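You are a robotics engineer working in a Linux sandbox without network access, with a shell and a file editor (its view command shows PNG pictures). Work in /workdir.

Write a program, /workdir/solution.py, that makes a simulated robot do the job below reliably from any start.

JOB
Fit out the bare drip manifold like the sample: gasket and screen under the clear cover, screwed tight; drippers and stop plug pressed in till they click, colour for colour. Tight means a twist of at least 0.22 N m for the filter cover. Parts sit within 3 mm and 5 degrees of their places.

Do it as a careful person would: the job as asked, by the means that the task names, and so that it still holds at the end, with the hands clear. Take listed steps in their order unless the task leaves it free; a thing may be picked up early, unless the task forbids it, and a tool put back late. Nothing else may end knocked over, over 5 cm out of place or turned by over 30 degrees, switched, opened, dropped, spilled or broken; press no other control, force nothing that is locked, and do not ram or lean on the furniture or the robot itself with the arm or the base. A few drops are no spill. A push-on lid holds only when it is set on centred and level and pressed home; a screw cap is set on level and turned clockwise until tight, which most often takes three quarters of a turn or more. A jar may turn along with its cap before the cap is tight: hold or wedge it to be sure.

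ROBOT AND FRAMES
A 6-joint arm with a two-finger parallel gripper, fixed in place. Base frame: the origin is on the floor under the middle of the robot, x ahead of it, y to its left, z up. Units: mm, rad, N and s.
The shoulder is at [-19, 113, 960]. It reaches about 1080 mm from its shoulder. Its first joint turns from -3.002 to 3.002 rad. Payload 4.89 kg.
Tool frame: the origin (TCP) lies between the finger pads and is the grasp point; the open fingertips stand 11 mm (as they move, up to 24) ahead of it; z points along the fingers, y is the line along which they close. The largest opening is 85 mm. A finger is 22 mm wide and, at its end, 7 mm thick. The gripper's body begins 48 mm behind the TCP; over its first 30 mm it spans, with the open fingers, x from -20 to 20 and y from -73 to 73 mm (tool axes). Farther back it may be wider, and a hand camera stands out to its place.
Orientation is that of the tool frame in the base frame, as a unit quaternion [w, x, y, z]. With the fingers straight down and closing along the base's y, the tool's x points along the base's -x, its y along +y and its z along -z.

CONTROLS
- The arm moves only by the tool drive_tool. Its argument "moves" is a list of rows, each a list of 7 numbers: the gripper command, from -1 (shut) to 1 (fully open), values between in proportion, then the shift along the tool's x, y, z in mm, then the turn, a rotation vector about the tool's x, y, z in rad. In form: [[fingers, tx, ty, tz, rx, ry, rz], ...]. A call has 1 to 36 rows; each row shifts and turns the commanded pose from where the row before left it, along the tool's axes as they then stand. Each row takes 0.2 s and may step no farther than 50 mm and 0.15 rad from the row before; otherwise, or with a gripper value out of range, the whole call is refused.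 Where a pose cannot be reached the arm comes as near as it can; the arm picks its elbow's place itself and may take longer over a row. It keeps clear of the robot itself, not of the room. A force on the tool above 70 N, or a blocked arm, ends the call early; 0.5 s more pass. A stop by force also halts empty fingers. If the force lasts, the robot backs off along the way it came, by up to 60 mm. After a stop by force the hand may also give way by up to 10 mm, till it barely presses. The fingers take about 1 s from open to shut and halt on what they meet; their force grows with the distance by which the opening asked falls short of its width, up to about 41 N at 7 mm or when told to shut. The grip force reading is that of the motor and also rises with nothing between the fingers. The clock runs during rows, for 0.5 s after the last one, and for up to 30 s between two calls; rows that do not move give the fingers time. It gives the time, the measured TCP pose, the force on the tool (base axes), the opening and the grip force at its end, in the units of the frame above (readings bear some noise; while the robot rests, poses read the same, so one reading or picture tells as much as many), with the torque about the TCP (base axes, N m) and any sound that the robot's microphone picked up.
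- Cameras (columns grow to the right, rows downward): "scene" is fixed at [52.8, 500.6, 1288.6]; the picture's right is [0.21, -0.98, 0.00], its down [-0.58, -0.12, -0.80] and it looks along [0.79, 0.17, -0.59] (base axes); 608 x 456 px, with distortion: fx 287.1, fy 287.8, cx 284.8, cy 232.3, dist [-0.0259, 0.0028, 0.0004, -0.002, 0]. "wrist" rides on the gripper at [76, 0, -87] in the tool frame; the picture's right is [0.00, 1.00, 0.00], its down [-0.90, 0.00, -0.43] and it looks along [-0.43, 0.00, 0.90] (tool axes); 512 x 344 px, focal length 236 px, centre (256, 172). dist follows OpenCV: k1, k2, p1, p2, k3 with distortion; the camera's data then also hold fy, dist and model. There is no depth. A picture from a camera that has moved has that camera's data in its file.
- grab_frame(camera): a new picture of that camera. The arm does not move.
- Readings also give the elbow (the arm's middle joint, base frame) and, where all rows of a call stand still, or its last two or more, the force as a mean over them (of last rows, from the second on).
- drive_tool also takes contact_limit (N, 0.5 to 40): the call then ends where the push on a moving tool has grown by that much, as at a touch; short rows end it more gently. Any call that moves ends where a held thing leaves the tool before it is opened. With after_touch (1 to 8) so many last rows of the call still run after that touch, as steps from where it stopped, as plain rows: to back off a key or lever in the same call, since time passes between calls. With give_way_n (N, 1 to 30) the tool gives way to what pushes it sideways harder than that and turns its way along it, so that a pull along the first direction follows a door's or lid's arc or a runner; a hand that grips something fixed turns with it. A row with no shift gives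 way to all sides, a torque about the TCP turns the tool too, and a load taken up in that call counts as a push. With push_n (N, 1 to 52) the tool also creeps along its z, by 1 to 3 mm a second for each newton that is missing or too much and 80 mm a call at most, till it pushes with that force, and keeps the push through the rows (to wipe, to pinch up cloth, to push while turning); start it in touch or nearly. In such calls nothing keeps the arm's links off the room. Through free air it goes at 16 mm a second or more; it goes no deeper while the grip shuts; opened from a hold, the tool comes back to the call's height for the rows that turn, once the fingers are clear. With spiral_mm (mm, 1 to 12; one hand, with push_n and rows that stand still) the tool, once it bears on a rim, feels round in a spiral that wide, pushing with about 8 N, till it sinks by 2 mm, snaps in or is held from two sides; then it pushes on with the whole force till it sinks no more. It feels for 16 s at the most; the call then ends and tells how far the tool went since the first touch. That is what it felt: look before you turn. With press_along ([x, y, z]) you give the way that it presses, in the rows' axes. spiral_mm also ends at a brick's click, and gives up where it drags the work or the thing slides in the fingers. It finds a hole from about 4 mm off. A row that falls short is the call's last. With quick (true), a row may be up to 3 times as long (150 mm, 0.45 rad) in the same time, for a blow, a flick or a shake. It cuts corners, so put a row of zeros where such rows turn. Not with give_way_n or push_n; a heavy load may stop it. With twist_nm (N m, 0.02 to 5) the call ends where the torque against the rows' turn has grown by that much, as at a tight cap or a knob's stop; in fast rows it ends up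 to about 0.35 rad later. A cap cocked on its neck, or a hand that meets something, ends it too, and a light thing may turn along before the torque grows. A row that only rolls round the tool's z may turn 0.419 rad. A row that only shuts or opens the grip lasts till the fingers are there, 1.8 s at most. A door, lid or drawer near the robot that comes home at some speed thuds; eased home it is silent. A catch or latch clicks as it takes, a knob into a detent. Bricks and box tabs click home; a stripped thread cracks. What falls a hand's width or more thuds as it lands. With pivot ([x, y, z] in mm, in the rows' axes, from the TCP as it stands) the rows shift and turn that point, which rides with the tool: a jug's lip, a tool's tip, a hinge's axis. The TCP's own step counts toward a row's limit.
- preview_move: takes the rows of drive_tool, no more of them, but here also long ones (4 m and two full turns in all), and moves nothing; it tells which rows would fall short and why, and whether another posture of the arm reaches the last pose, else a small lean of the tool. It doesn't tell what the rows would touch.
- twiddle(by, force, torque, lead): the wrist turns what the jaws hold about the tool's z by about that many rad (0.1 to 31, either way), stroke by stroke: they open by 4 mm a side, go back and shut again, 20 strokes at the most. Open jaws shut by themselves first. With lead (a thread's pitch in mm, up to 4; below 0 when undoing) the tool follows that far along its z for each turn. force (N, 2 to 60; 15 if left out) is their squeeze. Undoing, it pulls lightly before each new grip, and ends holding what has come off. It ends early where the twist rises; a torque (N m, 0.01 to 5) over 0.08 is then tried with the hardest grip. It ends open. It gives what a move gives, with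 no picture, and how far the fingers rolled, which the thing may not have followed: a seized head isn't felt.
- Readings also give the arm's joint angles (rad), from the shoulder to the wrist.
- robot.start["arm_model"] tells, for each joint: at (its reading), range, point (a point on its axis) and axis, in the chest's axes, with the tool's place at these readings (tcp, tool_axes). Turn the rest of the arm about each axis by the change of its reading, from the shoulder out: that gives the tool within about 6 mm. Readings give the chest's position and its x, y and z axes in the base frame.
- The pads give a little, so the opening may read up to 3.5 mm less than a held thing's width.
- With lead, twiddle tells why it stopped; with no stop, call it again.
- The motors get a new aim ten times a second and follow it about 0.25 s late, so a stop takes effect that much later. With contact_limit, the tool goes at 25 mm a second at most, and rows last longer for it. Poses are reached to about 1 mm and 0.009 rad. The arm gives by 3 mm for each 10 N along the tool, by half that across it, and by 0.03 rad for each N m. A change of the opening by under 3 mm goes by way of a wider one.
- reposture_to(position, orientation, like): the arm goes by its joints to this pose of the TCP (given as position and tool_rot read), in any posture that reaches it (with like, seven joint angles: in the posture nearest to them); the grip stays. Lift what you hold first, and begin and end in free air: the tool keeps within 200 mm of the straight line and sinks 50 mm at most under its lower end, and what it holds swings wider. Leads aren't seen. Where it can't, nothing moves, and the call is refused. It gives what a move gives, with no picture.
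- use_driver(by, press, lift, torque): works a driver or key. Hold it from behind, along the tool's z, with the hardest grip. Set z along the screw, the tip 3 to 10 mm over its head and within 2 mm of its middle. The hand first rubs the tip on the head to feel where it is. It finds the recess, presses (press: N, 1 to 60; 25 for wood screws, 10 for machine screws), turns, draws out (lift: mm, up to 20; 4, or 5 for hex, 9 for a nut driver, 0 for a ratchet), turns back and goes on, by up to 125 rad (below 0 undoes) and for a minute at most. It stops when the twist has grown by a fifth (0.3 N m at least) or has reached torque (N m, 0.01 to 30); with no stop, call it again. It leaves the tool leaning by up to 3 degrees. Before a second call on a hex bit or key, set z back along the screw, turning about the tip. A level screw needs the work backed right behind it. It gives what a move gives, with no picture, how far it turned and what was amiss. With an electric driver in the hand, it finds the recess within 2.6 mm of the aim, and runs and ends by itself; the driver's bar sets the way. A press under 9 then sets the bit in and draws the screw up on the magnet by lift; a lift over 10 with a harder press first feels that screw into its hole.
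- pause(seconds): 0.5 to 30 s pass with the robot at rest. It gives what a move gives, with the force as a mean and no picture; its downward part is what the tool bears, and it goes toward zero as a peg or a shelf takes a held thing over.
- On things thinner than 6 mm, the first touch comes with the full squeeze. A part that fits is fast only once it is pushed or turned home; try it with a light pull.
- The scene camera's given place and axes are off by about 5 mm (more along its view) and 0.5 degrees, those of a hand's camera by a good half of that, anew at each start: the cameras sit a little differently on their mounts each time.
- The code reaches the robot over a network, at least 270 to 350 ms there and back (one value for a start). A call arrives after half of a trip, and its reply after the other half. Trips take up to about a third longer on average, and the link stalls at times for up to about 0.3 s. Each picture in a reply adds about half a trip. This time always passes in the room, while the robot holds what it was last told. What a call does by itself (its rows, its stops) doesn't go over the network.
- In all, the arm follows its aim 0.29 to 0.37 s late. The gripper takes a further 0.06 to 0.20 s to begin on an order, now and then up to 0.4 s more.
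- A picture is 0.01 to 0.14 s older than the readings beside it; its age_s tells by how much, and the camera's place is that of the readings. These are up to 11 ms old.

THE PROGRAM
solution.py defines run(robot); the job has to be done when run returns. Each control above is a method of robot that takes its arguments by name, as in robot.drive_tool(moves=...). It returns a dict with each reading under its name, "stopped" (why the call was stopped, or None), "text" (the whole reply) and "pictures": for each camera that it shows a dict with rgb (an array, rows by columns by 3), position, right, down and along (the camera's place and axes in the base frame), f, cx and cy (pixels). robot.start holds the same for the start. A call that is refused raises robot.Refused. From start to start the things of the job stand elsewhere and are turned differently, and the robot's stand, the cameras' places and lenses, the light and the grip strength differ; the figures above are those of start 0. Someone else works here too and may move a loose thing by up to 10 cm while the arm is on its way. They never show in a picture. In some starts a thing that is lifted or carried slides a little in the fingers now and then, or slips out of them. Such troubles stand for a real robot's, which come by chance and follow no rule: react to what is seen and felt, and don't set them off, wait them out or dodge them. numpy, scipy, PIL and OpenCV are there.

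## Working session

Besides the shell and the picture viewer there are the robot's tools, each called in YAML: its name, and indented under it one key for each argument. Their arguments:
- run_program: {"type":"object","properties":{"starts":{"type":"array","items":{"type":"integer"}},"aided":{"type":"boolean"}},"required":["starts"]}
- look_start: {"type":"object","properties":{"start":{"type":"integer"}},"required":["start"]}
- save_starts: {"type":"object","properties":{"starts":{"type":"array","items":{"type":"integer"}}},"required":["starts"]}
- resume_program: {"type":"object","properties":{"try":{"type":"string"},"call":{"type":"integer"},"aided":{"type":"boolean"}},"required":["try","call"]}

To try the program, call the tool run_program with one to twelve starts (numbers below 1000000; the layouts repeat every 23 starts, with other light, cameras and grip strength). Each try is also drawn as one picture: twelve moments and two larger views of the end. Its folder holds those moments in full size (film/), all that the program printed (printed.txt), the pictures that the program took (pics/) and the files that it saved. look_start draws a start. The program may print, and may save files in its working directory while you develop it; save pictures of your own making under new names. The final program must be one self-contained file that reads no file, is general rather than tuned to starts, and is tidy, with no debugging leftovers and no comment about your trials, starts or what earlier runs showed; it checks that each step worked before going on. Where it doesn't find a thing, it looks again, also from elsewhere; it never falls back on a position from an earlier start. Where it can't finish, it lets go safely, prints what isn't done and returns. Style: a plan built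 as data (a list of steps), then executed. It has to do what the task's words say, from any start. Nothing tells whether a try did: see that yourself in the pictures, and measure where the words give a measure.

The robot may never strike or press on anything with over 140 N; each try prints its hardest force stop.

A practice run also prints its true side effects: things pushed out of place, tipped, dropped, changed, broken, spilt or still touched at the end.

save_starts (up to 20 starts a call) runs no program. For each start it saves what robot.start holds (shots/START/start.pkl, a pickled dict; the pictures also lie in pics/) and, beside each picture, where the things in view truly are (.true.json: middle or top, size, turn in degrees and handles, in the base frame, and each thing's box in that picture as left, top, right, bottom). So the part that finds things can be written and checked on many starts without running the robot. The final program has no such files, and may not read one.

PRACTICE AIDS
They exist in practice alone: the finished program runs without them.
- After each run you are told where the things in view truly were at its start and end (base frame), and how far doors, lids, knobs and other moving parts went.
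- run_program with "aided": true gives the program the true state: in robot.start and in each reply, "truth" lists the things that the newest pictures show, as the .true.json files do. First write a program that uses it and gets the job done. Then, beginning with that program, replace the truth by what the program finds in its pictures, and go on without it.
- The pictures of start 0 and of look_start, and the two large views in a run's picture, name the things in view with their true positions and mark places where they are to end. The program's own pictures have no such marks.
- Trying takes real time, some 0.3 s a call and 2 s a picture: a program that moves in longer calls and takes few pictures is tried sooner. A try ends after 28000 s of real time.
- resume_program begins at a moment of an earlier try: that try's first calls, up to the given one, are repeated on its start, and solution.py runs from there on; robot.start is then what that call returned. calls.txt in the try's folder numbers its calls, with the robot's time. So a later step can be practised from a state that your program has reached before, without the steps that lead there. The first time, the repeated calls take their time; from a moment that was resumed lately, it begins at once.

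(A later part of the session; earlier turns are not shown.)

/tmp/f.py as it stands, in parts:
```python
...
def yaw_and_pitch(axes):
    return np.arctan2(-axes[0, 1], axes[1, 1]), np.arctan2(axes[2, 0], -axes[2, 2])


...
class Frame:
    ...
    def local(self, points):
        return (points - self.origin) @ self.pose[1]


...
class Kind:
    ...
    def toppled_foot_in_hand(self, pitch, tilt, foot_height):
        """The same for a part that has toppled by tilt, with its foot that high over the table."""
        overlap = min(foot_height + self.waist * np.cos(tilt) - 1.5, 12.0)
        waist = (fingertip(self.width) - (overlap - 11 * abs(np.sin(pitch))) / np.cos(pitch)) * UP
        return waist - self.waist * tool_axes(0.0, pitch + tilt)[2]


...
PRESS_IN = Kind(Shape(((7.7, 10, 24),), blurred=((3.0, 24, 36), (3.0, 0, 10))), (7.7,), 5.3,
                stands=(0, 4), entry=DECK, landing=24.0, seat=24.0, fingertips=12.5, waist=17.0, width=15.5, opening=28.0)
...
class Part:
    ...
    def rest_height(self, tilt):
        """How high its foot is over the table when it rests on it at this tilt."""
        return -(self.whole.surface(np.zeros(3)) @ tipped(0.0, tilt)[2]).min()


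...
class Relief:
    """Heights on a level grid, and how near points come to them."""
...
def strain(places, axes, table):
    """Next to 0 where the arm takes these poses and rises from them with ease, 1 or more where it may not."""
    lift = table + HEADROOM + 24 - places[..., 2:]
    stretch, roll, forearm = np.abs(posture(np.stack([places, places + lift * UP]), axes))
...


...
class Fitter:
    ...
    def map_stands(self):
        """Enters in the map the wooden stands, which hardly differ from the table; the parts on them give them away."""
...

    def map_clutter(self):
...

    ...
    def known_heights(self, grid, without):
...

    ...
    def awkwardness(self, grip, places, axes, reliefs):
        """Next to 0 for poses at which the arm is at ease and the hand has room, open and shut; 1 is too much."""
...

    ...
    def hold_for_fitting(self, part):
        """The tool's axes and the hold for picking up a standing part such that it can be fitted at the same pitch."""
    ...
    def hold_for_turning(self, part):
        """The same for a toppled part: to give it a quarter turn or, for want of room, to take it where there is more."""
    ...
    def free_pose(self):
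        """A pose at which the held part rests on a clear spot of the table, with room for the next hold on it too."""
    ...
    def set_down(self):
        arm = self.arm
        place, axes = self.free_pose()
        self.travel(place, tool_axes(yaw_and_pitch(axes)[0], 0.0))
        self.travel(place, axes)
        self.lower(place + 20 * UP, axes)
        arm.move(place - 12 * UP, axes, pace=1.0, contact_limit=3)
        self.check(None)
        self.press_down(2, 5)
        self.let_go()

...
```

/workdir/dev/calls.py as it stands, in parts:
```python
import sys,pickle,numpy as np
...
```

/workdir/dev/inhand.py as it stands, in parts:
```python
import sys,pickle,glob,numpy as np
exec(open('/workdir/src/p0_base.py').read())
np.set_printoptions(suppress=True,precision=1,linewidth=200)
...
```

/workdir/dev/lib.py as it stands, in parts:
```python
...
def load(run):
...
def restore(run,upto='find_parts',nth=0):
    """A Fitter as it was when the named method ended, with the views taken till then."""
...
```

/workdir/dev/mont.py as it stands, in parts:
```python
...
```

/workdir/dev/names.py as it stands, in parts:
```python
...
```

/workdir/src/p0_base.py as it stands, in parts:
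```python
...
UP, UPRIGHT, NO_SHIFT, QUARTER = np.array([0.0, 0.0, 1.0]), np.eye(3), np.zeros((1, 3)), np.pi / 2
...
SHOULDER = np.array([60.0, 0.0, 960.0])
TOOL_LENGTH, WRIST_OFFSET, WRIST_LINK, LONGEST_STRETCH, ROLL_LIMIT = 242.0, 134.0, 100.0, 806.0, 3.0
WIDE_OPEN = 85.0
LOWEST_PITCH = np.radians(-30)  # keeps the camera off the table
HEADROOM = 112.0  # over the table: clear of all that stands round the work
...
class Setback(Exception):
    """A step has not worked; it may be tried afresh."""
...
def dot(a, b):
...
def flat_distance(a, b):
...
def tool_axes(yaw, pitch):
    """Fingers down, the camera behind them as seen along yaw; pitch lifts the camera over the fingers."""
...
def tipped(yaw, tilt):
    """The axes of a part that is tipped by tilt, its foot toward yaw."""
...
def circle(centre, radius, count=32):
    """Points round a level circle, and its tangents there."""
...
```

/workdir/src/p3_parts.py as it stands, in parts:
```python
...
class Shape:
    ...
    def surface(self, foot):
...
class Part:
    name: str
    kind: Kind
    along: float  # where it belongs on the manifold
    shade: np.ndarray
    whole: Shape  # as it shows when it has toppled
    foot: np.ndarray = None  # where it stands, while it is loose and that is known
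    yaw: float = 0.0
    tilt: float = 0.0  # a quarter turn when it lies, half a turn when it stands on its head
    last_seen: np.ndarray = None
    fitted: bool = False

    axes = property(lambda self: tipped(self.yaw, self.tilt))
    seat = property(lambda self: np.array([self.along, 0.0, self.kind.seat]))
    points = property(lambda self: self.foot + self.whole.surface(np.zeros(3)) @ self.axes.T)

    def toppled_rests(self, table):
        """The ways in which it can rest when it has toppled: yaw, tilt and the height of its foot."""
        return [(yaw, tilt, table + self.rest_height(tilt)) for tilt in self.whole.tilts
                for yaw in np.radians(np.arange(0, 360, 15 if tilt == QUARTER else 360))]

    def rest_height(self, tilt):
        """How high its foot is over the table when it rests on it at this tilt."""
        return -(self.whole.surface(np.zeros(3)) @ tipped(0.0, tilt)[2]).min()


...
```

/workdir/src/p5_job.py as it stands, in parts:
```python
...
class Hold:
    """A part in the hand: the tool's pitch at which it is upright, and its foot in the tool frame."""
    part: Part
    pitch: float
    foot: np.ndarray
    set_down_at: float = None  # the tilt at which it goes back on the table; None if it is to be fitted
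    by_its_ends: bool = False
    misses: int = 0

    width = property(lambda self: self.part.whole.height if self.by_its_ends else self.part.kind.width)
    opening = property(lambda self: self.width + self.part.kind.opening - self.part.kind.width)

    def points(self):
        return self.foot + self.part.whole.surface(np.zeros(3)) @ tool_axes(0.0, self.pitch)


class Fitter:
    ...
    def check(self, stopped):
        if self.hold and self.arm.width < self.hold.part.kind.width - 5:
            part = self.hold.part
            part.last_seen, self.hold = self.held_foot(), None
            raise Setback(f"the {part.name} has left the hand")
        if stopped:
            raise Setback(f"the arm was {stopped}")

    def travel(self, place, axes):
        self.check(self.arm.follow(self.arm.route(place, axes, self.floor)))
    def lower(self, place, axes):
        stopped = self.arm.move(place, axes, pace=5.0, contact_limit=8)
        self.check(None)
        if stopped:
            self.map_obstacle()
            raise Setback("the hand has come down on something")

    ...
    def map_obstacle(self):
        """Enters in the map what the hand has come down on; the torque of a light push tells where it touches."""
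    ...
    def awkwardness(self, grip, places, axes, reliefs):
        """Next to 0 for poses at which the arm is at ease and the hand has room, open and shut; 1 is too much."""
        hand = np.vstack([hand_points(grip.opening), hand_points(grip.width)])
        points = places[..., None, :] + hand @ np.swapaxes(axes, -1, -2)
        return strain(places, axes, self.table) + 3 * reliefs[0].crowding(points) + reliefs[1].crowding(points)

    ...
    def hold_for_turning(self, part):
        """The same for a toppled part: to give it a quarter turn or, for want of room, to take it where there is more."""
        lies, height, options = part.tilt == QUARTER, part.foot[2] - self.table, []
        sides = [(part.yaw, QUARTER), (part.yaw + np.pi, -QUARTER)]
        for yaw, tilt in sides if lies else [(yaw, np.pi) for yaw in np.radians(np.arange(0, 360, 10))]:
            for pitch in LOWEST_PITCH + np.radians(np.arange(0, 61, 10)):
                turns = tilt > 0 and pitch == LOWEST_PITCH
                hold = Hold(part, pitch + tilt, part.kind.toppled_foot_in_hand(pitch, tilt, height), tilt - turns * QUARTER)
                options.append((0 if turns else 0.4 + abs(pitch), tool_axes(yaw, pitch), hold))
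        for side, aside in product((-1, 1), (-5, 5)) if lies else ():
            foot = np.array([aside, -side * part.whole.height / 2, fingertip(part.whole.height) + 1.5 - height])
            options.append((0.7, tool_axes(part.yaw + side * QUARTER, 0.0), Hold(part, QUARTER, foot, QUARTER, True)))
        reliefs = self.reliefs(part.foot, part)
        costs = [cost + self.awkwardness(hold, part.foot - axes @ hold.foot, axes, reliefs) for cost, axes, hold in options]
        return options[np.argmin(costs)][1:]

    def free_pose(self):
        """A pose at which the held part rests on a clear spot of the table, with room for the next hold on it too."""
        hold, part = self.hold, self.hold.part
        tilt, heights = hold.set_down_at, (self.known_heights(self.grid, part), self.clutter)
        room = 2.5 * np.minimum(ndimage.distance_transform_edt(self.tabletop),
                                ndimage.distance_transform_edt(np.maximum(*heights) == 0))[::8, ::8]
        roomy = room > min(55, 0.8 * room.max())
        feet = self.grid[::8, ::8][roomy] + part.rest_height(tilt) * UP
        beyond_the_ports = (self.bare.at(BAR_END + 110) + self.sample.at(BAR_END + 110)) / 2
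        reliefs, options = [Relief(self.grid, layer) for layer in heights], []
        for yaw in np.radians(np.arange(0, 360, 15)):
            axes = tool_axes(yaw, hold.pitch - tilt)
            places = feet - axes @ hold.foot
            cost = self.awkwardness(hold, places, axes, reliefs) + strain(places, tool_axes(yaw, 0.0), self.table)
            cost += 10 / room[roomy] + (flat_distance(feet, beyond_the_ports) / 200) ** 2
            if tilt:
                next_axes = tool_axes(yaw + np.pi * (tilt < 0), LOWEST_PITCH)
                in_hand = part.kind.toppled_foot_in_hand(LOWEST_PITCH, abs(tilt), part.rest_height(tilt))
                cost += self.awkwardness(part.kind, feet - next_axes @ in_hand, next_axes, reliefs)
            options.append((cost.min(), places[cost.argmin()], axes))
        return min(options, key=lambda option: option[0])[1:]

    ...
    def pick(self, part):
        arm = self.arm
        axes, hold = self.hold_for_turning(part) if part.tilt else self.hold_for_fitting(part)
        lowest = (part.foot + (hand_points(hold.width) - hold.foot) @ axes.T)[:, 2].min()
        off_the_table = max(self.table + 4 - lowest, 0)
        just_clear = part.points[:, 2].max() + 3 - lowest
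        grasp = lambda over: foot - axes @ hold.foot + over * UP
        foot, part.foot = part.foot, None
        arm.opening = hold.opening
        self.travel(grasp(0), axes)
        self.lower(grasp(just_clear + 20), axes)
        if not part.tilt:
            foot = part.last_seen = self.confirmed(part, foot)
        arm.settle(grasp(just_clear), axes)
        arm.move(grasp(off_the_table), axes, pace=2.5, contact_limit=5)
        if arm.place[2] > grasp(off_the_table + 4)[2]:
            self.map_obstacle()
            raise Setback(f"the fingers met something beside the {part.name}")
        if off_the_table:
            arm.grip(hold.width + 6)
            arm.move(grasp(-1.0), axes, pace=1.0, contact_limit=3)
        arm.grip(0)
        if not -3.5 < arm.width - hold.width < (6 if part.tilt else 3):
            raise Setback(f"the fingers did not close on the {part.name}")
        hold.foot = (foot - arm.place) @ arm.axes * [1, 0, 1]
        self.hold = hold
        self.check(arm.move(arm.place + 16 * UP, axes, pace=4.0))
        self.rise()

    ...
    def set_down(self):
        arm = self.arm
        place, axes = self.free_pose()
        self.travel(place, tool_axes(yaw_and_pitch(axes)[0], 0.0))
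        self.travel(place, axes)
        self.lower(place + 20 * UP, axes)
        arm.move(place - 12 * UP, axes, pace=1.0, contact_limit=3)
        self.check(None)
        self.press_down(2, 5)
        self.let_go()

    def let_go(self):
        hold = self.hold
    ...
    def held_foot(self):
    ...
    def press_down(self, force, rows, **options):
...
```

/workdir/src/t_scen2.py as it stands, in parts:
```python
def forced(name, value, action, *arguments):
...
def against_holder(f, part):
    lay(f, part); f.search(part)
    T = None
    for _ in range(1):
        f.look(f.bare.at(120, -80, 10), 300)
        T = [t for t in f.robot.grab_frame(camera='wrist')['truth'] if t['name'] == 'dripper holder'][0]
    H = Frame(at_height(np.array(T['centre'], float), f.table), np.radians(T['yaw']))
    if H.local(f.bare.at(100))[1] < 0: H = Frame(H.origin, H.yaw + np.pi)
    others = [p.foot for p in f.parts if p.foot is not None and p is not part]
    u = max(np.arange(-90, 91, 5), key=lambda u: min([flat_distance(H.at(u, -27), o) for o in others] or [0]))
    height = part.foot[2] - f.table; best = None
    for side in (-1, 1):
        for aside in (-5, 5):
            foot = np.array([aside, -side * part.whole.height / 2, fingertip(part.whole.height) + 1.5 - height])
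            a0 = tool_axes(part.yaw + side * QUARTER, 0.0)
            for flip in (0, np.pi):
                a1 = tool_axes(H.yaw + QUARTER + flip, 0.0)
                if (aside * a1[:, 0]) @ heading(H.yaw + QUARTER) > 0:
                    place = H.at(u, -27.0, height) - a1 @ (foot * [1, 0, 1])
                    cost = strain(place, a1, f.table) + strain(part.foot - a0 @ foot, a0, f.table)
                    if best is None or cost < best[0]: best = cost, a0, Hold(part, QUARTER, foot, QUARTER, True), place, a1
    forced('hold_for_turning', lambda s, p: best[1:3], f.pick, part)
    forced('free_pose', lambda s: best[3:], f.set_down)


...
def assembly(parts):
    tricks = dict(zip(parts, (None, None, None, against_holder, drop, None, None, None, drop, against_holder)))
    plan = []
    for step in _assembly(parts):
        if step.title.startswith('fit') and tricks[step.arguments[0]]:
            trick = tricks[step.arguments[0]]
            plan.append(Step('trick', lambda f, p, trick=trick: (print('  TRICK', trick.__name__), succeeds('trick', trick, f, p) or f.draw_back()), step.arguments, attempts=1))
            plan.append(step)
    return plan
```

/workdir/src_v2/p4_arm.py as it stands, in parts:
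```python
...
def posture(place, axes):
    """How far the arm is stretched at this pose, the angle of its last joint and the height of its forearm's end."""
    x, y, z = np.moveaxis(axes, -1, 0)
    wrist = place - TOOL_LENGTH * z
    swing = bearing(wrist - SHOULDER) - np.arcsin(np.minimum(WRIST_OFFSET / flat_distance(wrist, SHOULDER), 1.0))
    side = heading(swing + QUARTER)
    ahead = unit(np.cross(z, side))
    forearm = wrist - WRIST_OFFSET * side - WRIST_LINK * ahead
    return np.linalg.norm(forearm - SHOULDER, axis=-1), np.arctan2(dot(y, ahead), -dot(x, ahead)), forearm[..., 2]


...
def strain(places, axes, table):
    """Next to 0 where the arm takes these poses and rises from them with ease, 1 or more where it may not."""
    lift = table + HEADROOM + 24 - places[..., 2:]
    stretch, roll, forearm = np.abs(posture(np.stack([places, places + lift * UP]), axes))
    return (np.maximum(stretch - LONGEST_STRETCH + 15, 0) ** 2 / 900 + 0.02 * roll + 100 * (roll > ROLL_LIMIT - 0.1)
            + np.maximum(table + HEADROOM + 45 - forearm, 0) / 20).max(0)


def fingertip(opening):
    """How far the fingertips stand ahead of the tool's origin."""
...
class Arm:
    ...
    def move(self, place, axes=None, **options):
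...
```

View /workdir/v/a.png

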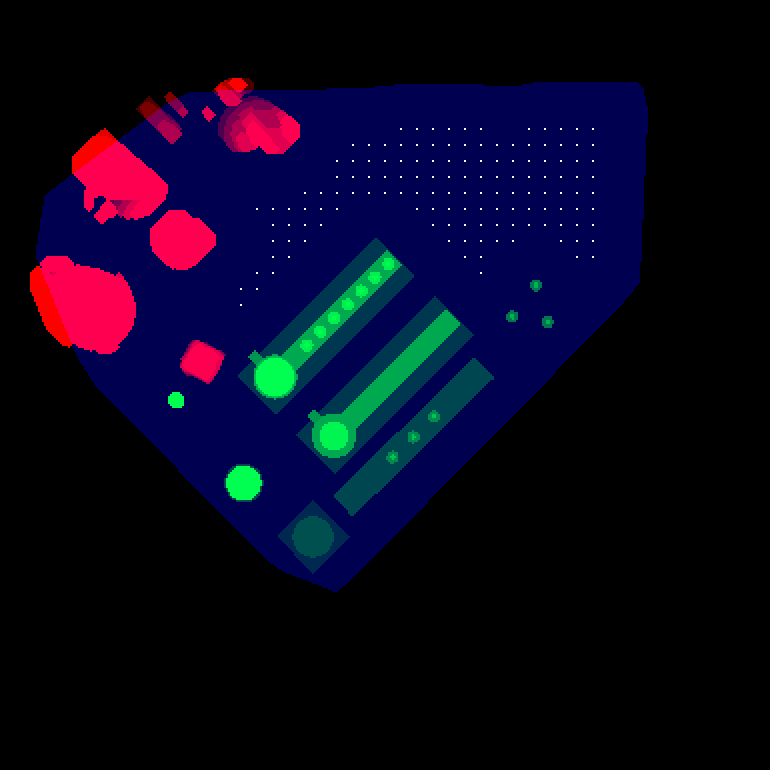

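```bash
cd /workdir; python - <<'E' > /tmp/ev.txt
import pickle
for r in (109,114,104,105):
    L=[e for e in pickle.load(open('runs/026_start%d/log.pkl'%r,'rb')) if e[0]=='call']
    w=None
    for n,e in enumerate(L,1):
        x=e[3].get('gripper_width')
        if x is None: continue
        if w is not None and w>12 and x<10 and 'moves' in e[2] and e[2]['moves'][0][0]==-1: print(r,n)
        w=x
E
cat /tmp/ev.txt | while read r n; do echo "== $r"; python dev/calls.py 026_start$r $((n-5))-$((n+1)) | cut -c1-170; done
```

```text
== 109

316 t778 drive 1 [ 457.2 -787.2  767.9] [-7. -0.] F [0.7, 0.6, 0.7] w 21.3 0.1 ('ripper', '[ 0.3  0.1 19.9]', 91)  
317 t780 drive 4 [ 457.7 -786.6  765.3] [-6.  0.] F [0.5, 0.0, -0.2] w 21.3 0.1 ('ripper', '[ 0.7 -0.5 17.3]', 91)  
318 t781 drive 1 [ 457.7 -786.6  765.3] [-6.  0.] F [0.5, -0.9, -0.1] w 15.7 42.9 ('ripper', '[ 0.8  0.5 17.3]', 91)  
319 t783 drive 5 [ 457.4 -785.7  781.4] [-6.  0.] F [0.7, 0.0, -0.2] w 15.7 42.8 ('ripper', '[ 0.4 -0.3 17.4]', 91)  
320 t786 drive 7 [ 455.6 -786.8  874.4] [-6.  0.] F [0.3, -0.1, -0.4] w 15.7 42.8 ('ripper', '[ 0.6 -0.3 17.4]', 91)  
321 t794 drive 27 [ 445.7 -791.2  880.2] [-95.  -0.] F [0.2, 0.9, 0.6] w 0.2 32.1 ('ripper', '[ 48.4  20.3 132.1]', 91) thud stopped in row 14: the held thing left t
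322 t796 drive 1 [ 445.8 -791.1  880. ] [-95.  -0.] F [-0.1, 0.1, 0.6] w 12.1 0.1 ('ripper', '[ 48.2  20.3 131.9]', 91)  
== 114

260 t678 drive 1 [ 728.9 -533.7  767.4] [-136.   -0.] F [-0.2, -0.2, 0.5] w 21.6 0.0 ('ripper', '[ 2.8  3.1 19.4]', 91)  
261 t679 drive 4 [ 731.5 -533.4  764.7] [-136.   -0.] F [0.5, -0.6, 0.2] w 21.6 0.1 ('ripper', '[ 0.7  1.5 16.7]', 91)  
262 t681 drive 1 [ 731.4 -533.5  764.8] [-136.   -0.] F [0.5, 0.2, -0.1] w 15.8 32.0 ('ripper', '[ 0.8  0.1 16.8]', 92)  
263 t683 drive 5 [ 731.2 -533.2  779.8] [-136.   -0.] F [0.4, -0.1, 0.5] w 15.8 31.6 ('ripper', '[ 1.4 -0.3 16.8]', 92)  
264 t685 drive 7 [ 730.6 -534.3  876.3] [-136.   -0.] F [-0.7, -0.3, 0.3] w 15.8 31.8 ('ripper', '[ 1.2 -0.6 17.3]', 92)  
265 t694 drive 12 [ 693.6 -545.7  877.7] [-46.  -0.] F [-0.1, 0.0, -0.1] w 0.0 25.4 ('ripper', '[-61.6 -20.4 129.9]', 91) thud stopped in row 12: the held thing left t
266 t696 drive 1 [ 693.6 -545.7  877.7] [-46.  -0.] F [0.6, 0.5, 0.5] w 12.0 0.2 ('ripper', '[-61.6 -20.4 129.9]', 91)  
== 114

296 t766 drive 15 [ 720.4 -602.1  802.9] [-76.   0.] F [0.1, -0.5, 0.6] w 28.0 0.1 ('ripper', '[11.3 53.9 55. ]', 91)  
297 t768 drive 6 [ 720.5 -602.9  781.6] [-76.  -1.] F [0.7, -0.4, 0.1] w 28.0 0.1 ('ripper', '[12.5 54.2 33.2]', 91)  
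298 t771 drive 6 [ 721.2 -603.   767.7] [-76.   0.] F [-0.4, 0.1, 0.1] w 28.0 0.0 ('ripper', '[12.4 53.4 19.8]', 91)  
299 t773 drive 1 [ 721.1 -603.   767.7] [-76.   0.] F [-0.2, 0.3, 0.4] w 21.9 0.1 ('ripper', '[12.4 53.5 19.8]', 91)  
300 t774 drive 4 [ 720.9 -602.9  764.3] [-76.   0.] F [0.3, -0.3, -0.1] w 21.9 0.1 ('ripper', '[12.3 53.7 16.4]', 91)  
301 t776 drive 1 [ 720.9 -602.9  764.4] [-75.   0.] F [-0.3, -0.3, -0.2] w 0.2 25.5 ('ripper', '[11.7 53.8 16.5]', 91)  
302 t778 drive 1 [ 720.9 -602.9  764.4] [-75.   0.] F [0.4, -0.5, -0.6] w 12.1 0.0 ('ripper', '[11.7 53.8 16.5]', 91)  
== 114

370 t941 drive 5 [ 722.3 -560.3  802.5] [-85.   5.] F [0.1, -0.6, 0.7] w 28.5 0.0 ('ripper', '[-4.   1.8 44.3]', 0)  
371 t944 drive 11 [ 721.7 -559.4  777.2] [-84.   5.] F [0.1, -0.3, 0.9] w 28.5 0.0 ('ripper', '[-2.5  2.2 19.1]', 0)  
372 t946 drive 1 [ 721.9 -559.3  777.5] [-84.   5.] F [1.0, 0.1, 0.5] w 15.8 31.7 ('ripper', '[-2.4 -0.  19.4]', 3)  
373 t948 drive 5 [ 722.4 -560.3  793.6] [-84.   5.] F [0.6, 1.0, -0.2] w 15.8 31.9 ('ripper', '[-2.4  0.5 19.5]', 3)  
374 t950 drive 7 [ 722.3 -560.3  891. ] [-84.   5.] F [1.0, -0.2, -0.5] w 15.8 32.3 ('ripper', '[-2.4 -0.4 19.9]', 3)  
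375 t953 drive 5 [ 687.6 -363.6  889.5] [-90.   5.] F [-0.5, 0.4, -0.3] w 0.1 23.6 ('ripper', '[-35.6   1.  104.8]', 0) thud stopped in row 5: the held thing left th
376 t956 drive 1 [ 687.8 -362.1  889.5] [-90.   5.] F [-0.6, -0.7, 0.2] w 12.0 0.0 ('ripper', '[-36.8   0.8 104.8]', 0)  
== 114

759 t1890 drive 1 [ 720.2 -556.2  770.6] [ 62. -30.] F [-0.4, -0.6, 0.0] w 21.9 0.0 ('p plug', '[-3.2 -1.  27.9]', 91)  
760 t1892 drive 5 [ 718.8 -556.2  766.3] [ 62. -30.] F [-0.3, -0.1, -0.4] w 21.9 0.0 ('p plug', '[-6.3 -3.1 24.7]', 91)  
761 t1894 drive 1 [ 718.9 -556.5  766.5] [ 63. -30.] F [0.8, -0.8, 2.8] w 15.6 31.5 ('p plug', '[-6.7  0.4 25.2]', 91)  
762 t1896 drive 5 [ 719.5 -555.6  782.1] [ 62. -30.] F [-0.6, 0.2, 0.0] w 15.6 32.2 ('p plug', '[-6.5  0.2 25.9]', 91)  
763 t1898 drive 7 [ 719.2 -556.   877.6] [ 62. -30.] F [-0.8, 0.3, -0.4] w 15.6 32.1 ('p plug', '[-6.   0.5 25. ]', 91)  
764 t1907 drive 25 [ 714.9 -537.8  884.1] [-98.  -6.] F [-0.3, -0.6, -0.5] w 0.0 26.3 ('ripper', '[124.7  62.5 113.9]', 0) thud stopped in row 22: the held thing left t
765 t1908 drive 1 [ 714.8 -537.9  884.2] [-98.  -6.] F [-1.0, -1.0, -0.5] w 11.9 0.1 ('ripper', '[124.8  62.7 113.9]', 0)  
== 104

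165 t430 drive 1 [716.9 598.9 769.5] [120. -30.] F [1.3, 0.1, 0.1] w 21.6 0.1 ('ripper', '[ 0.6  0.1 24.5]', 91)  
166 t432 drive 4 [717.9 598.  767.1] [119. -30.] F [0.0, -0.2, 0.5] w 21.6 0.2 ('ripper', '[-1.7  0.7 23. ]', 91)  
167 t433 drive 1 [717.8 598.  767.1] [119. -30.] F [-0.4, -0.4, 0.1] w 15.5 24.3 ('ripper', '[-1.3 -0.3 22.8]', 91)  
168 t435 drive 5 [718.  597.  783.6] [120. -30.] F [0.0, -0.3, -0.4] w 15.5 24.6 ('ripper', '[-1.1 -0.2 23.2]', 91)  
169 t437 drive 7 [715.9 597.6 878.1] [120. -30.] F [0.2, 0.4, 0.0] w 15.5 23.7 ('ripper', '[-1.6 -0.5 23. ]', 91)  
170 t449 drive 23 [718.4 594.9 884.1] [ 24. -14.] F [-0.4, 0.5, 0.0] w 0.0 19.3 ('ripper', '[ 43.9 -70.9 118.8]', 0) thud stopped in row 14: the held thing left t
171 t450 drive 1 [718.6 594.8 884.2] [ 24. -14.] F [0.5, -0.4, -0.9] w 11.9 0.0 ('ripper', '[ 44.3 -70.6 118.8]', 0)  
== 105

197 t536 drive 1 [165.7 870.2 766.6] [ 30. -30.] F [0.3, -0.7, 2.6] w 15.5 26.9 ('ripper', '[-1.7 -0.5 22.5]', 91)  
198 t538 drive 5 [166.4 870.1 782.4] [ 30. -30.] F [0.4, -0.1, 0.4] w 15.5 27.1 ('ripper', '[-1.8  0.8 22.2]', 91)  
199 t540 drive 7 [165.8 869.7 877. ] [ 30. -30.] F [-0.3, -0.3, -0.1] w 15.5 26.9 ('ripper', '[-1.7 -0.1 22.9]', 91)  
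200 t549 drive 18 [151.7 831.7 886.9] [165.   0.] F [0.3, 1.1, -0.6] w 15.5 26.9 ('ripper', '[-1.8  0.1 22.9]', 61)  
201 t552 drive 8 [151.5 830.7 880.8] [165.  60.] F [-1.0, 0.2, -0.2] w 15.5 26.5 ('ripper', '[-1.5 -0.1 22.9]', 2)  
202 t554 drive 19 [151.7 830.5 856.5] [165.  60.] F [0.4, 0.6, 1.6] w 0.0 20.0 ('ripper', '[-75.7   0.   65.7]', 0) thud stopped in row 7: the held thing left th
203 t555 drive 1 [151.5 830.4 856.7] [165.  60.] F [0.7, -0.1, 0.0] w 11.8 0.1 ('ripper', '[-75.8  -0.3  66. ]', 0)  
== 105

394 t1017 drive 1 [164.7 867.3 769.9] [ 31. -30.] F [0.3, -0.9, 0.7] w 20.9 0.1 ('ripper', '[ 0.1  0.4 25.1]', 91)  
395 t1019 drive 4 [164.8 867.4 767.4] [ 31. -30.] F [0.8, -0.6, 0.4] w 20.9 0.0 ('ripper', '[-0.8  0.5 22.9]', 91)  
396 t1020 drive 1 [164.8 867.4 767.7] [ 31. -30.] F [-0.3, 0.6, -0.3] w 15.5 26.5 ('ripper', '[-0.2 -0.4 22.9]', 91)  
397 t1022 drive 5 [164.2 867.7 782.7] [ 31. -30.] F [0.8, -1.1, 0.3] w 15.5 26.8 ('ripper', '[-1.  -0.2 23.3]', 91)  
398 t1025 drive 7 [164.6 867.4 880.4] [ 31. -30.] F [0.3, 0.2, 0.1] w 15.5 26.4 ('ripper', '[-1.   0.2 23. ]', 91)  
399 t1032 drive 18 [151.8 836.1 885.4] [146.  -4.] F [0.5, 0.3, -0.2] w 0.0 20.1 ('ripper', '[ 51.2  15.8 133.9]', 91) thud stopped in row 18: the held thing left t
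400 t1033 drive 1 [152.3 836.1 885.4] [146.  -4.] F [1.8, 0.4, 0.1] w 11.9 0.1 ('ripper', '[ 51.1  15.8 133.8]', 91)  
```

```bash
cd /workdir; cat > dev/ed.py <<'E'
def sub(f,a,b):
    s=open(f).read(); assert s.count(a)==1,(f,a,s.count(a)); open(f,'w').write(s.replace(a,b))
E
python - <<'E'
exec(open('dev/ed.py').read())
sub('src/p0_base.py','''TOOL_LENGTH, WRIST_OFFSET, WRIST_LINK, LONGEST_STRETCH, ROLL_LIMIT = 242.0, 134.0, 100.0, 806.0, 3.0
''','''TOOL_LENGTH, WRIST_OFFSET, WRIST_LINK, JOINT_RADIUS = 242.0, 134.0, 100.0, 65.0
LONGEST_STRETCH, ROLL_LIMIT = 806.0, 3.0
''')
sub('src/p4_arm.py','''    """How far the arm is stretched at this pose, the angle of its last joint and the height of its forearm's end."""''',
'''    """How far the arm is stretched at this pose, the angle of its last joint, and the ends of the forearm's last link."""''')
sub('src/p4_arm.py','''    forearm = wrist - WRIST_OFFSET * side - WRIST_LINK * ahead
    return np.linalg.norm(forearm - SHOULDER, axis=-1), np.arctan2(dot(y, ahead), -dot(x, ahead)), forearm[..., 2]
''','''    link = wrist - WRIST_LINK * ahead - WRIST_OFFSET * side, wrist - WRIST_LINK * ahead
    return np.linalg.norm(link[0] - SHOULDER, axis=-1), np.arctan2(dot(y, ahead), -dot(x, ahead)), link


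def forearm_points(places, axes):
    """Points on the underside of the forearm's last link, which hangs low when the tool leans."""
    first, last = posture(places, axes)[2]
    bowl = np.vstack([circle(-z * UP, np.sqrt(JOINT_RADIUS ** 2 - z ** 2), 8)[0] for z in (30, 52, 63)])
    return np.concatenate([(first + t * (last - first))[..., None, :] + bowl for t in (0, 0.33, 0.67, 1)], -2)
''')
sub('src/p4_arm.py','''    stretch, roll, forearm = np.abs(posture(np.stack([places, places + lift * UP]), axes))
    return (np.maximum(stretch - LONGEST_STRETCH + 15, 0) ** 2 / 900 + 0.02 * roll + 100 * (roll > ROLL_LIMIT - 0.1)
            + np.maximum(table + HEADROOM + 45 - forearm, 0) / 20).max(0)
''','''    stretch, roll, (forearm, _) = posture(np.stack([places, places + lift * UP]), axes)
    clearance = forearm[..., 2] - JOINT_RADIUS - table
    return (np.maximum(stretch - LONGEST_STRETCH + 15, 0) ** 2 / 900 + (np.maximum(HEADROOM - clearance, 0) / 60) ** 2
            + 0.02 * abs(roll) + 100 * ((abs(roll) > ROLL_LIMIT - 0.1) | (clearance < 12))).max(0)
''')
sub('src/p5_job.py','''    by_its_ends: bool = False
    misses: int = 0

    width = property(lambda self: self.part.whole.height if self.by_its_ends else self.part.kind.width)
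''','''    across: float = 0.0  # the tool's yaw less the part's: a quarter turn either way if it is held by its ends
    misses: int = 0

    width = property(lambda self: self.part.whole.height if self.across else self.part.kind.width)
''')
sub('src/p5_job.py','''        return self.foot + self.part.whole.surface(np.zeros(3)) @ tool_axes(0.0, self.pitch)
''','''        return self.foot + self.part.whole.surface(np.zeros(3)) @ tipped(-self.across, self.pitch).T @ tool_axes(0.0, 0.0)
''') if 0 else None
sub('src/p5_job.py','''        points = places[..., None, :] + hand @ np.swapaxes(axes, -1, -2)
        return strain''','''        points = np.concatenate([places[..., None, :] + hand @ np.swapaxes(axes, -1, -2), forearm_points(places, axes)], -2)
        return strain''')
sub('src/p5_job.py','''                options.append((0 if turns else 0.4 + abs(pitch), tool_axes(yaw, pitch), hold))
        for side, aside in product((-1, 1), (-5, 5)) if lies else ():
            foot = np.array([aside, -side * part.whole.height / 2, fingertip(part.whole.height) + 1.5 - height])
            options.append((0.7, tool_axes(part.yaw + side * QUARTER, 0.0), Hold(part, QUARTER, foot, QUARTER, True)))
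''','''                options.append((0 if turns else detour + abs(pitch), tool_axes(yaw, pitch), hold))
        for side, aside in product((-1, 1), (-5, 5)) if lies else ():
            foot = np.array([aside, -side * part.whole.height / 2, fingertip(part.whole.height) + 1.5 - height])
            hold = Hold(part, QUARTER, foot, QUARTER, across=side * QUARTER)
            options.append((detour + 0.3, tool_axes(part.yaw + hold.across, 0.0), hold))
''')
sub('src/p5_job.py','''        lies, height, options = part.tilt == QUARTER, part.foot[2] - self.table, []
''','''        lies, height, options = part.tilt == QUARTER, part.foot[2] - self.table, []
        detour = 0.4 + 1.0 * part.set_downs
''')
sub('src/p3_parts.py','''    fitted: bool = False
''','''    set_downs: int = 0  # since it last left the hand by chance
    fitted: bool = False
''') 
sub('src/p5_job.py','''            part.last_seen, self.hold = self.held_foot(), None
''','''            part.last_seen, part.set_downs, self.hold = self.held_foot(), 0, None
''')
sub('src/p5_job.py','''        self.press_down(2, 5)
        self.let_go()
''','''        self.press_down(2, 5)
        self.hold.part.set_downs += 1
        self.let_go()
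''')
sub('src/p5_job.py','''        roomy = room > min(55, 0.8 * room.max())
''','''        roomy = (room > min(20 + part.whole.height / 2, 0.8 * room.max())) & (flat_distance(self.grid, SHOULDER) < 980)[::8, ::8]
''')
sub('src/p5_job.py','''            cost += 10 / room[roomy] + (flat_distance(feet, beyond_the_ports) / 200) ** 2
''','''            cost += (30 / room[roomy]) ** 2 + flat_distance(feet, beyond_the_ports) / 400
''')
sub('src/p5_job.py','''                next_axes = tool_axes(yaw + np.pi * (tilt < 0), LOWEST_PITCH)
''','''                next_axes = tool_axes(yaw - hold.across + np.pi * (tilt < 0), LOWEST_PITCH)
''')
sub('src/p5_job.py','''        hold.foot = (foot - arm.place) @ arm.axes * [1, 0, 1]
''','''        hold.foot = np.where([True, False, True], (foot - arm.place) @ arm.axes, hold.foot)
''')
sub('src/p5_job.py','''        if stopped:
            self.map_obstacle()
            raise Setback("the hand has come down on something")
''','''        if stopped and "blocked" not in stopped:
            self.map_obstacle()
        self.check(stopped)
''')
sub('src/p5_job.py','''        stopped = self.arm.move(place, axes, pace=5.0, contact_limit=8)
        self.check(None)
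''','''        stopped = self.arm.move(place, axes, pace=5.0, contact_limit=8)
        self.check(None)
''')
E
grep -n "hold.foot\b" src/p5_job.py | head -30; sed -n '/def lower/,/def rise/p' src/p5_job.py
```

```text
321:        costs = [cost + self.awkwardness(hold, part.foot - axes @ hold.foot, axes, reliefs) for cost, axes, hold in options]
336:            places = feet - axes @ hold.foot
354:        lowest = (part.foot + (hand_points(hold.width) - hold.foot) @ axes.T)[:, 2].min()
357:        grasp = lambda over: foot - axes @ hold.foot + over * UP
375:        hold.foot = np.where([True, False, True], (foot - arm.place) @ arm.axes, hold.foot)
411:        return self.arm.place + self.arm.axes @ self.hold.foot
428:            self.hold.foot = (foot - arm.place) @ arm.axes
449:        self.travel(seat - axes @ self.hold.foot, axes)
458:        over_seat = lambda height: self.bare.at(part.along, 0, height) - axes @ self.hold.foot
471:            self.hold.foot -= np.clip(self.held_height() - kind.entry, 0, 15) * arm.axes[2]
    def lower(self, place, axes):
        stopped = self.arm.move(place, axes, pace=5.0, contact_limit=8)
        self.check(None)
        if stopped and "blocked" not in stopped:
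            self.map_obstacle()
        self.check(stopped)

    def rise(self):
```

```bash
cd /workdir; cat > dev/t31.py <<'E'
exec(open('/workdir/dev/lib.py').read())
np.set_printoptions(suppress=True,precision=2,linewidth=200)
runs=[r.split('/')[-1] for r in sorted(glob.glob('/workdir/runs/02[13]_*')) if r[-11:] not in('023_start66','023_start68','023_start63')]
for run in runs[int(sys.argv[1])::2]:
    f=restore(run); f.map_stands(); f.map_clutter(); o=''
    for i,kind in ((3,'up'),(3,'ends'),(2,'up')):
        part=f.parts[i]; keep=part.foot; part.foot=None; h=part.rest_height(QUARTER); t0=time.time()
        if kind=='up': f.hold=Hold(part, LOWEST_PITCH+QUARTER, part.kind.toppled_foot_in_hand(LOWEST_PITCH,QUARTER,h), 0.0)
        else: f.hold=Hold(part,QUARTER,np.array([5,-18,fingertip(36)+1.5-h]),QUARTER,across=QUARTER)
        place,axes=f.free_pose(); hold=f.hold
        R=[Relief(f.grid,l) for l in (f.known_heights(f.grid,part),f.clutter)]
        c=f.awkwardness(hold,place,axes,R); s=strain(place,axes,f.table); fa=posture(place,axes)[2][0][2]-f.table-65
        part.foot=place+axes@hold.foot; part.tilt=hold.set_down_at; part.yaw=yaw_and_pitch(axes)[0]-hold.across; f.hold=None; part.set_downs=1
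        a,h2=f.hold_for_turning(part) if part.tilt else f.hold_for_fitting(part)
        c2=f.awkwardness(h2,part.foot-a@h2.foot,a,R)
        o+=' | %s c%.2f s%.2f fa%.0f %s nxt %.2f p%.0f %s %.0fs'%(kind,c,s,fa,f.bare.local(part.foot)[:2].round(),c2,np.degrees(yaw_and_pitch(a)[1]),h2.set_down_at,time.time()-t0)
        part.foot=keep; part.tilt=0
    print(run[4:],o,flush=True)
E
(OMP_NUM_THREADS=1 timeout 550 python dev/t31.py 0 > /tmp/a0 2>&1 &  OMP_NUM_THREADS=1 timeout 550 python dev/t31.py 1 > /tmp/a1 2>&1; wait); cat /tmp/a0 /tmp/a1
```

```text
start66  | up c0.08 s0.03 fa108 [231. -85.] nxt 0.02 p0 None 4s | ends c0.07 s0.05 fa201 [245. -99.] nxt 0.02 p-30 0.0 3s | up c0.02 s0.02 fa161 [-108.   29.] nxt 0.00 p0 None 3s
start68  | up c0.02 s0.02 fa139 [390.   1.] nxt 0.01 p0 None 5s | ends c0.00 s0.00 fa201 [390.  21.] nxt 0.03 p-30 0.0 5s | up c0.02 s0.02 fa152 [390.   1.] nxt 0.01 p0 None 4s
start70  | up c0.13 s0.08 fa99 [227. -91.] nxt 0.01 p-5 None 4s | ends c0.07 s0.05 fa201 [227. -91.] nxt 0.20 p-30 0.0 3s | up c0.10 s0.03 fa126 [ 30. 243.] nxt 0.02 p0 None 4s
start72  | up c0.06 s0.02 fa120 [-136.   11.] nxt 0.01 p10 None 3s | ends c0.04 s0.03 fa201 [-121.   25.] nxt 0.02 p-30 0.0 2s | up c0.05 s0.03 fa108 [-117.  110.] nxt 0.00 p0 None 3s
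start74  | up c0.27 s0.21 fa87 [-136.  166.] nxt 0.02 p10 None 5s | ends c0.06 s0.02 fa201 [-139.  194.] nxt 0.02 p-30 0.0 2s | up c0.03 s0.02 fa128 [-114.   69.] nxt 0.01 p0 None 2s
start76  | up c0.04 s0.04 fa105 [372. -47.] nxt 0.05 p0 None 4s | ends c0.05 s0.05 fa201 [266.  88.] nxt 0.07 p-30 0.0 4s | up c0.02 s0.02 fa131 [267.  68.] nxt 0.01 p0 None 5s
start78  | up c0.02 s0.02 fa116 [459. -45.] nxt 0.01 p0 None 3s | ends c0.03 s0.03 fa201 [301.  49.] nxt 0.01 p-30 0.0 3s | up c0.03 s0.02 fa135 [287.  34.] nxt 0.02 p0 None 3s
start80  | up c0.07 s0.06 fa101 [-150.  184.] nxt 0.02 p10 None 3s | ends c0.03 s0.03 fa201 [-108.   28.] nxt 0.01 p-30 0.0 3s | up c0.02 s0.02 fa160 [-122.   42.] nxt 0.01 p0 None 3s
start82  | up c0.02 s0.02 fa120 [315. 153.] nxt 0.00 p0 None 6s | ends c0.02 s0.02 fa201 [333.  92.] nxt 0.02 p-30 0.0 6s | up c0.02 s0.02 fa138 [334. 112.] nxt 0.03 p0 None 4s
start84  | up c0.03 s0.03 fa109 [-110.  138.] nxt 0.01 p15 None 3s | ends c0.14 s0.00 fa201 [-110.  138.] nxt 0.04 p-30 0.0 2s | up c0.05 s0.03 fa122 [-110.  138.] nxt 0.01 p0 None 3s
start86  | up c0.03 s0.02 fa118 [295.  66.] nxt 0.00 p0 None 5s | ends c0.04 s0.04 fa201 [314.  45.] nxt 0.01 p-30 0.0 5s | up c0.02 s0.02 fa135 [314.  45.] nxt 0.04 p0 None 4s
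start67  | up c0.02 s0.02 fa130 [410.   2.] nxt 0.01 p0 None 6s | ends c0.00 s0.00 fa201 [390. -18.] nxt 0.04 p-30 0.0 5s | up c0.02 s0.02 fa143 [410.   2.] nxt 0.01 p0 None 3s
start69  | up c0.04 s0.04 fa128 [322. 228.] nxt 0.04 p0 None 4s | ends c0.03 s0.03 fa201 [320. 188.] nxt 0.00 p-30 0.0 4s | up c0.06 s0.02 fa145 [301. 209.] nxt 0.00 p0 None 4s
start71  | up c3.64 s1.53 fa120 [ -5. 242.] nxt 0.12 p10 None 3s | ends c4.89 s4.37 fa201 [260.  -3.] nxt 1.13 p-30 0.0 2s | up c1.61 s0.06 fa103 [ 52. 213.] nxt 0.06 p15 None 3s
start73  | up c0.01 s0.01 fa152 [404. -37.] nxt 0.02 p0 None 5s | ends c0.01 s0.01 fa201 [404. -37.] nxt 0.04 p-30 0.0 4s | up c0.01 s0.01 fa166 [404. -37.] nxt 0.02 p0 None 3s
start75  | up c0.03 s0.03 fa110 [330. 101.] nxt 0.01 p0 None 5s | ends c0.01 s0.01 fa201 [310. 121.] nxt 0.04 p-30 0.0 6s | up c0.03 s0.03 fa118 [310. 121.] nxt 0.01 p0 None 4s
start77  | up c0.10 s0.02 fa120 [ 62. 255.] nxt 0.01 p0 None 5s | ends c0.02 s0.02 fa201 [104. 212.] nxt 0.03 p-30 0.0 5s | up c0.05 s0.02 fa136 [ 76. 240.] nxt 0.01 p0 None 3s
start79  | up c0.18 s0.15 fa91 [ 245. -100.] nxt 0.01 p-5 None 4s | ends c0.09 s0.08 fa201 [ 245. -100.] nxt 0.10 p-30 0.0 3s | up c0.07 s0.06 fa101 [259. -85.] nxt 0.06 p10 None 3s
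start81  | up c0.12 s0.02 fa115 [310.  16.] nxt 0.03 p0 None 4s | ends c0.04 s0.03 fa201 [310.  16.] nxt 0.00 p-30 0.0 4s | up c0.03 s0.02 fa128 [310.  16.] nxt 0.03 p0 None 3s
start83  | up c0.26 s0.02 fa129 [-108.    8.] nxt 0.01 p25 None 3s | ends c0.13 s0.06 fa201 [-93.  21.] nxt 0.03 p-30 0.0 2s | up c0.04 s0.02 fa142 [-108.    8.] nxt 0.00 p0 None 2s
start85  | up c0.03 s0.02 fa121 [340. -75.] nxt 0.03 p0 None 4s | ends c0.05 s0.04 fa201 [342. -46.] nxt 0.02 p-30 0.0 4s | up c0.05 s0.04 fa106 [265.  72.] nxt 0.04 p0 None 4s
```

```bash
cd /workdir; cat > dev/t30.py <<'E'
exec(open('/workdir/dev/lib.py').read())
f=restore(sys.argv[1]); f.map_stands(); f.map_clutter()
heights = (f.known_heights(f.grid, None), f.clutter)
room = 2.5 * np.minimum(ndimage.distance_transform_edt(f.tabletop), ndimage.distance_transform_edt(np.maximum(*heights) == 0))[::8, ::8]
im=np.dstack([f.tabletop*80,np.clip(heights[0]*5,0,255),np.clip(heights[1]*5,0,255)]).astype(np.uint8); im[::8,::8][room>25]=(0,255,255); im[::8,::8][room>38]=255
d=flat_distance(f.grid,SHOULDER); im[(abs(d-900)<1.3)|(abs(d-980)<1.3)]=120
cv2.imwrite('v/a.png',cv2.resize(im[::-1],None,fx=2,fy=2,interpolation=0)); print(f.grid[0,0],f.grid[-1,-1])
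E
python dev/t30.py 021_start71
```

```text
[-337.28142914  344.9419331   740.13207623] [ 622.71857086 1304.9419331   740.13207623]
```

View /workdir/v/a.png

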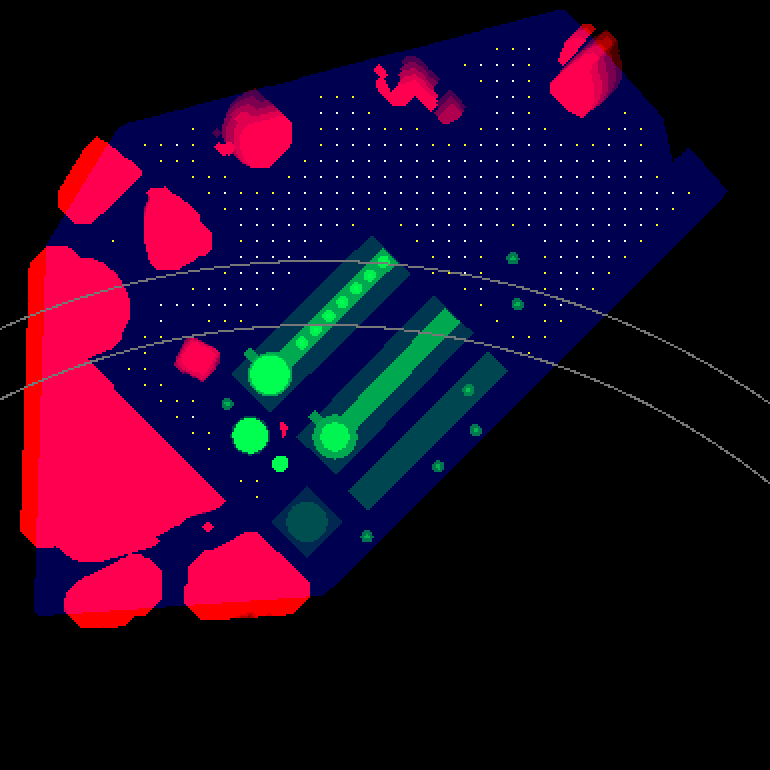

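```bash
cd /workdir; python - <<'E'
exec(open('dev/ed.py').read())
sub('src/p5_job.py','''        roomy = (room > min(20 + part.whole.height / 2, 0.8 * room.max())) & (flat_distance(self.grid, SHOULDER) < 980)[::8, ::8]
        feet = self.grid[::8, ::8][roomy] + part.rest_height(tilt) * UP
''','''        spots = self.grid[::8, ::8]
        roomy = (room > part.whole.radius + 20) & (flat_distance(spots, SHOULDER) < 980)
        feet = spots[roomy] + part.rest_height(tilt) * UP
''')
sub('src/p5_job.py','''        arm.move(place - 12 * UP, axes, pace=1.0, contact_limit=3)
        self.check(None)
''','''        touched = arm.move(place - 14 * UP, axes, pace=1.0, contact_limit=3)
        self.check(None)
        if not touched:
            self.tabletop &= flat_distance(self.grid, self.held_foot()) > 60
            raise Setback(f"there is no table under the {self.hold.part.name}")
''')
s=open('src/t_scen2.py').read()
s=s.replace("(None, None, None, against_holder, drop, None, None, None, drop, against_holder)","(None, None, lay, against_holder, None, None, None, None, drop, against_holder)")
s=s.replace("""            plan.append(step)
    return plan""","""            plan.append(step)
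        elif step.arguments and step.arguments[0].kind is not PRESS_IN and step.title.startswith('fit'): plan.append(step)
    return plan""")
open('src/t_scen2.py','w').write(s)
s=open('src/t_scen2.py').read().replace("Hold(part, QUARTER, foot, QUARTER, True)","Hold(part, QUARTER, foot, QUARTER, side * QUARTER)").replace("a1 @ (foot * [1, 0, 1])","a1 @ (foot * [1, 0, 1])").replace("    forced('free_pose', lambda s: best[3:], f.set_down)","    forced('free_pose', lambda s: best[3:], f.set_down); part.set_downs = 0")
open('src/t_scen2.py','w').write(s)
E
cat src/p?_*.py src/t_scen2.py src/t_log.py > solution.py; python -m py_compile solution.py; cat src/p?_*.py > /tmp/f.py; python dev/names.py /tmp/f.py
```

```text
undefined set()
unused ['_eye']
attrs set()
long []
```

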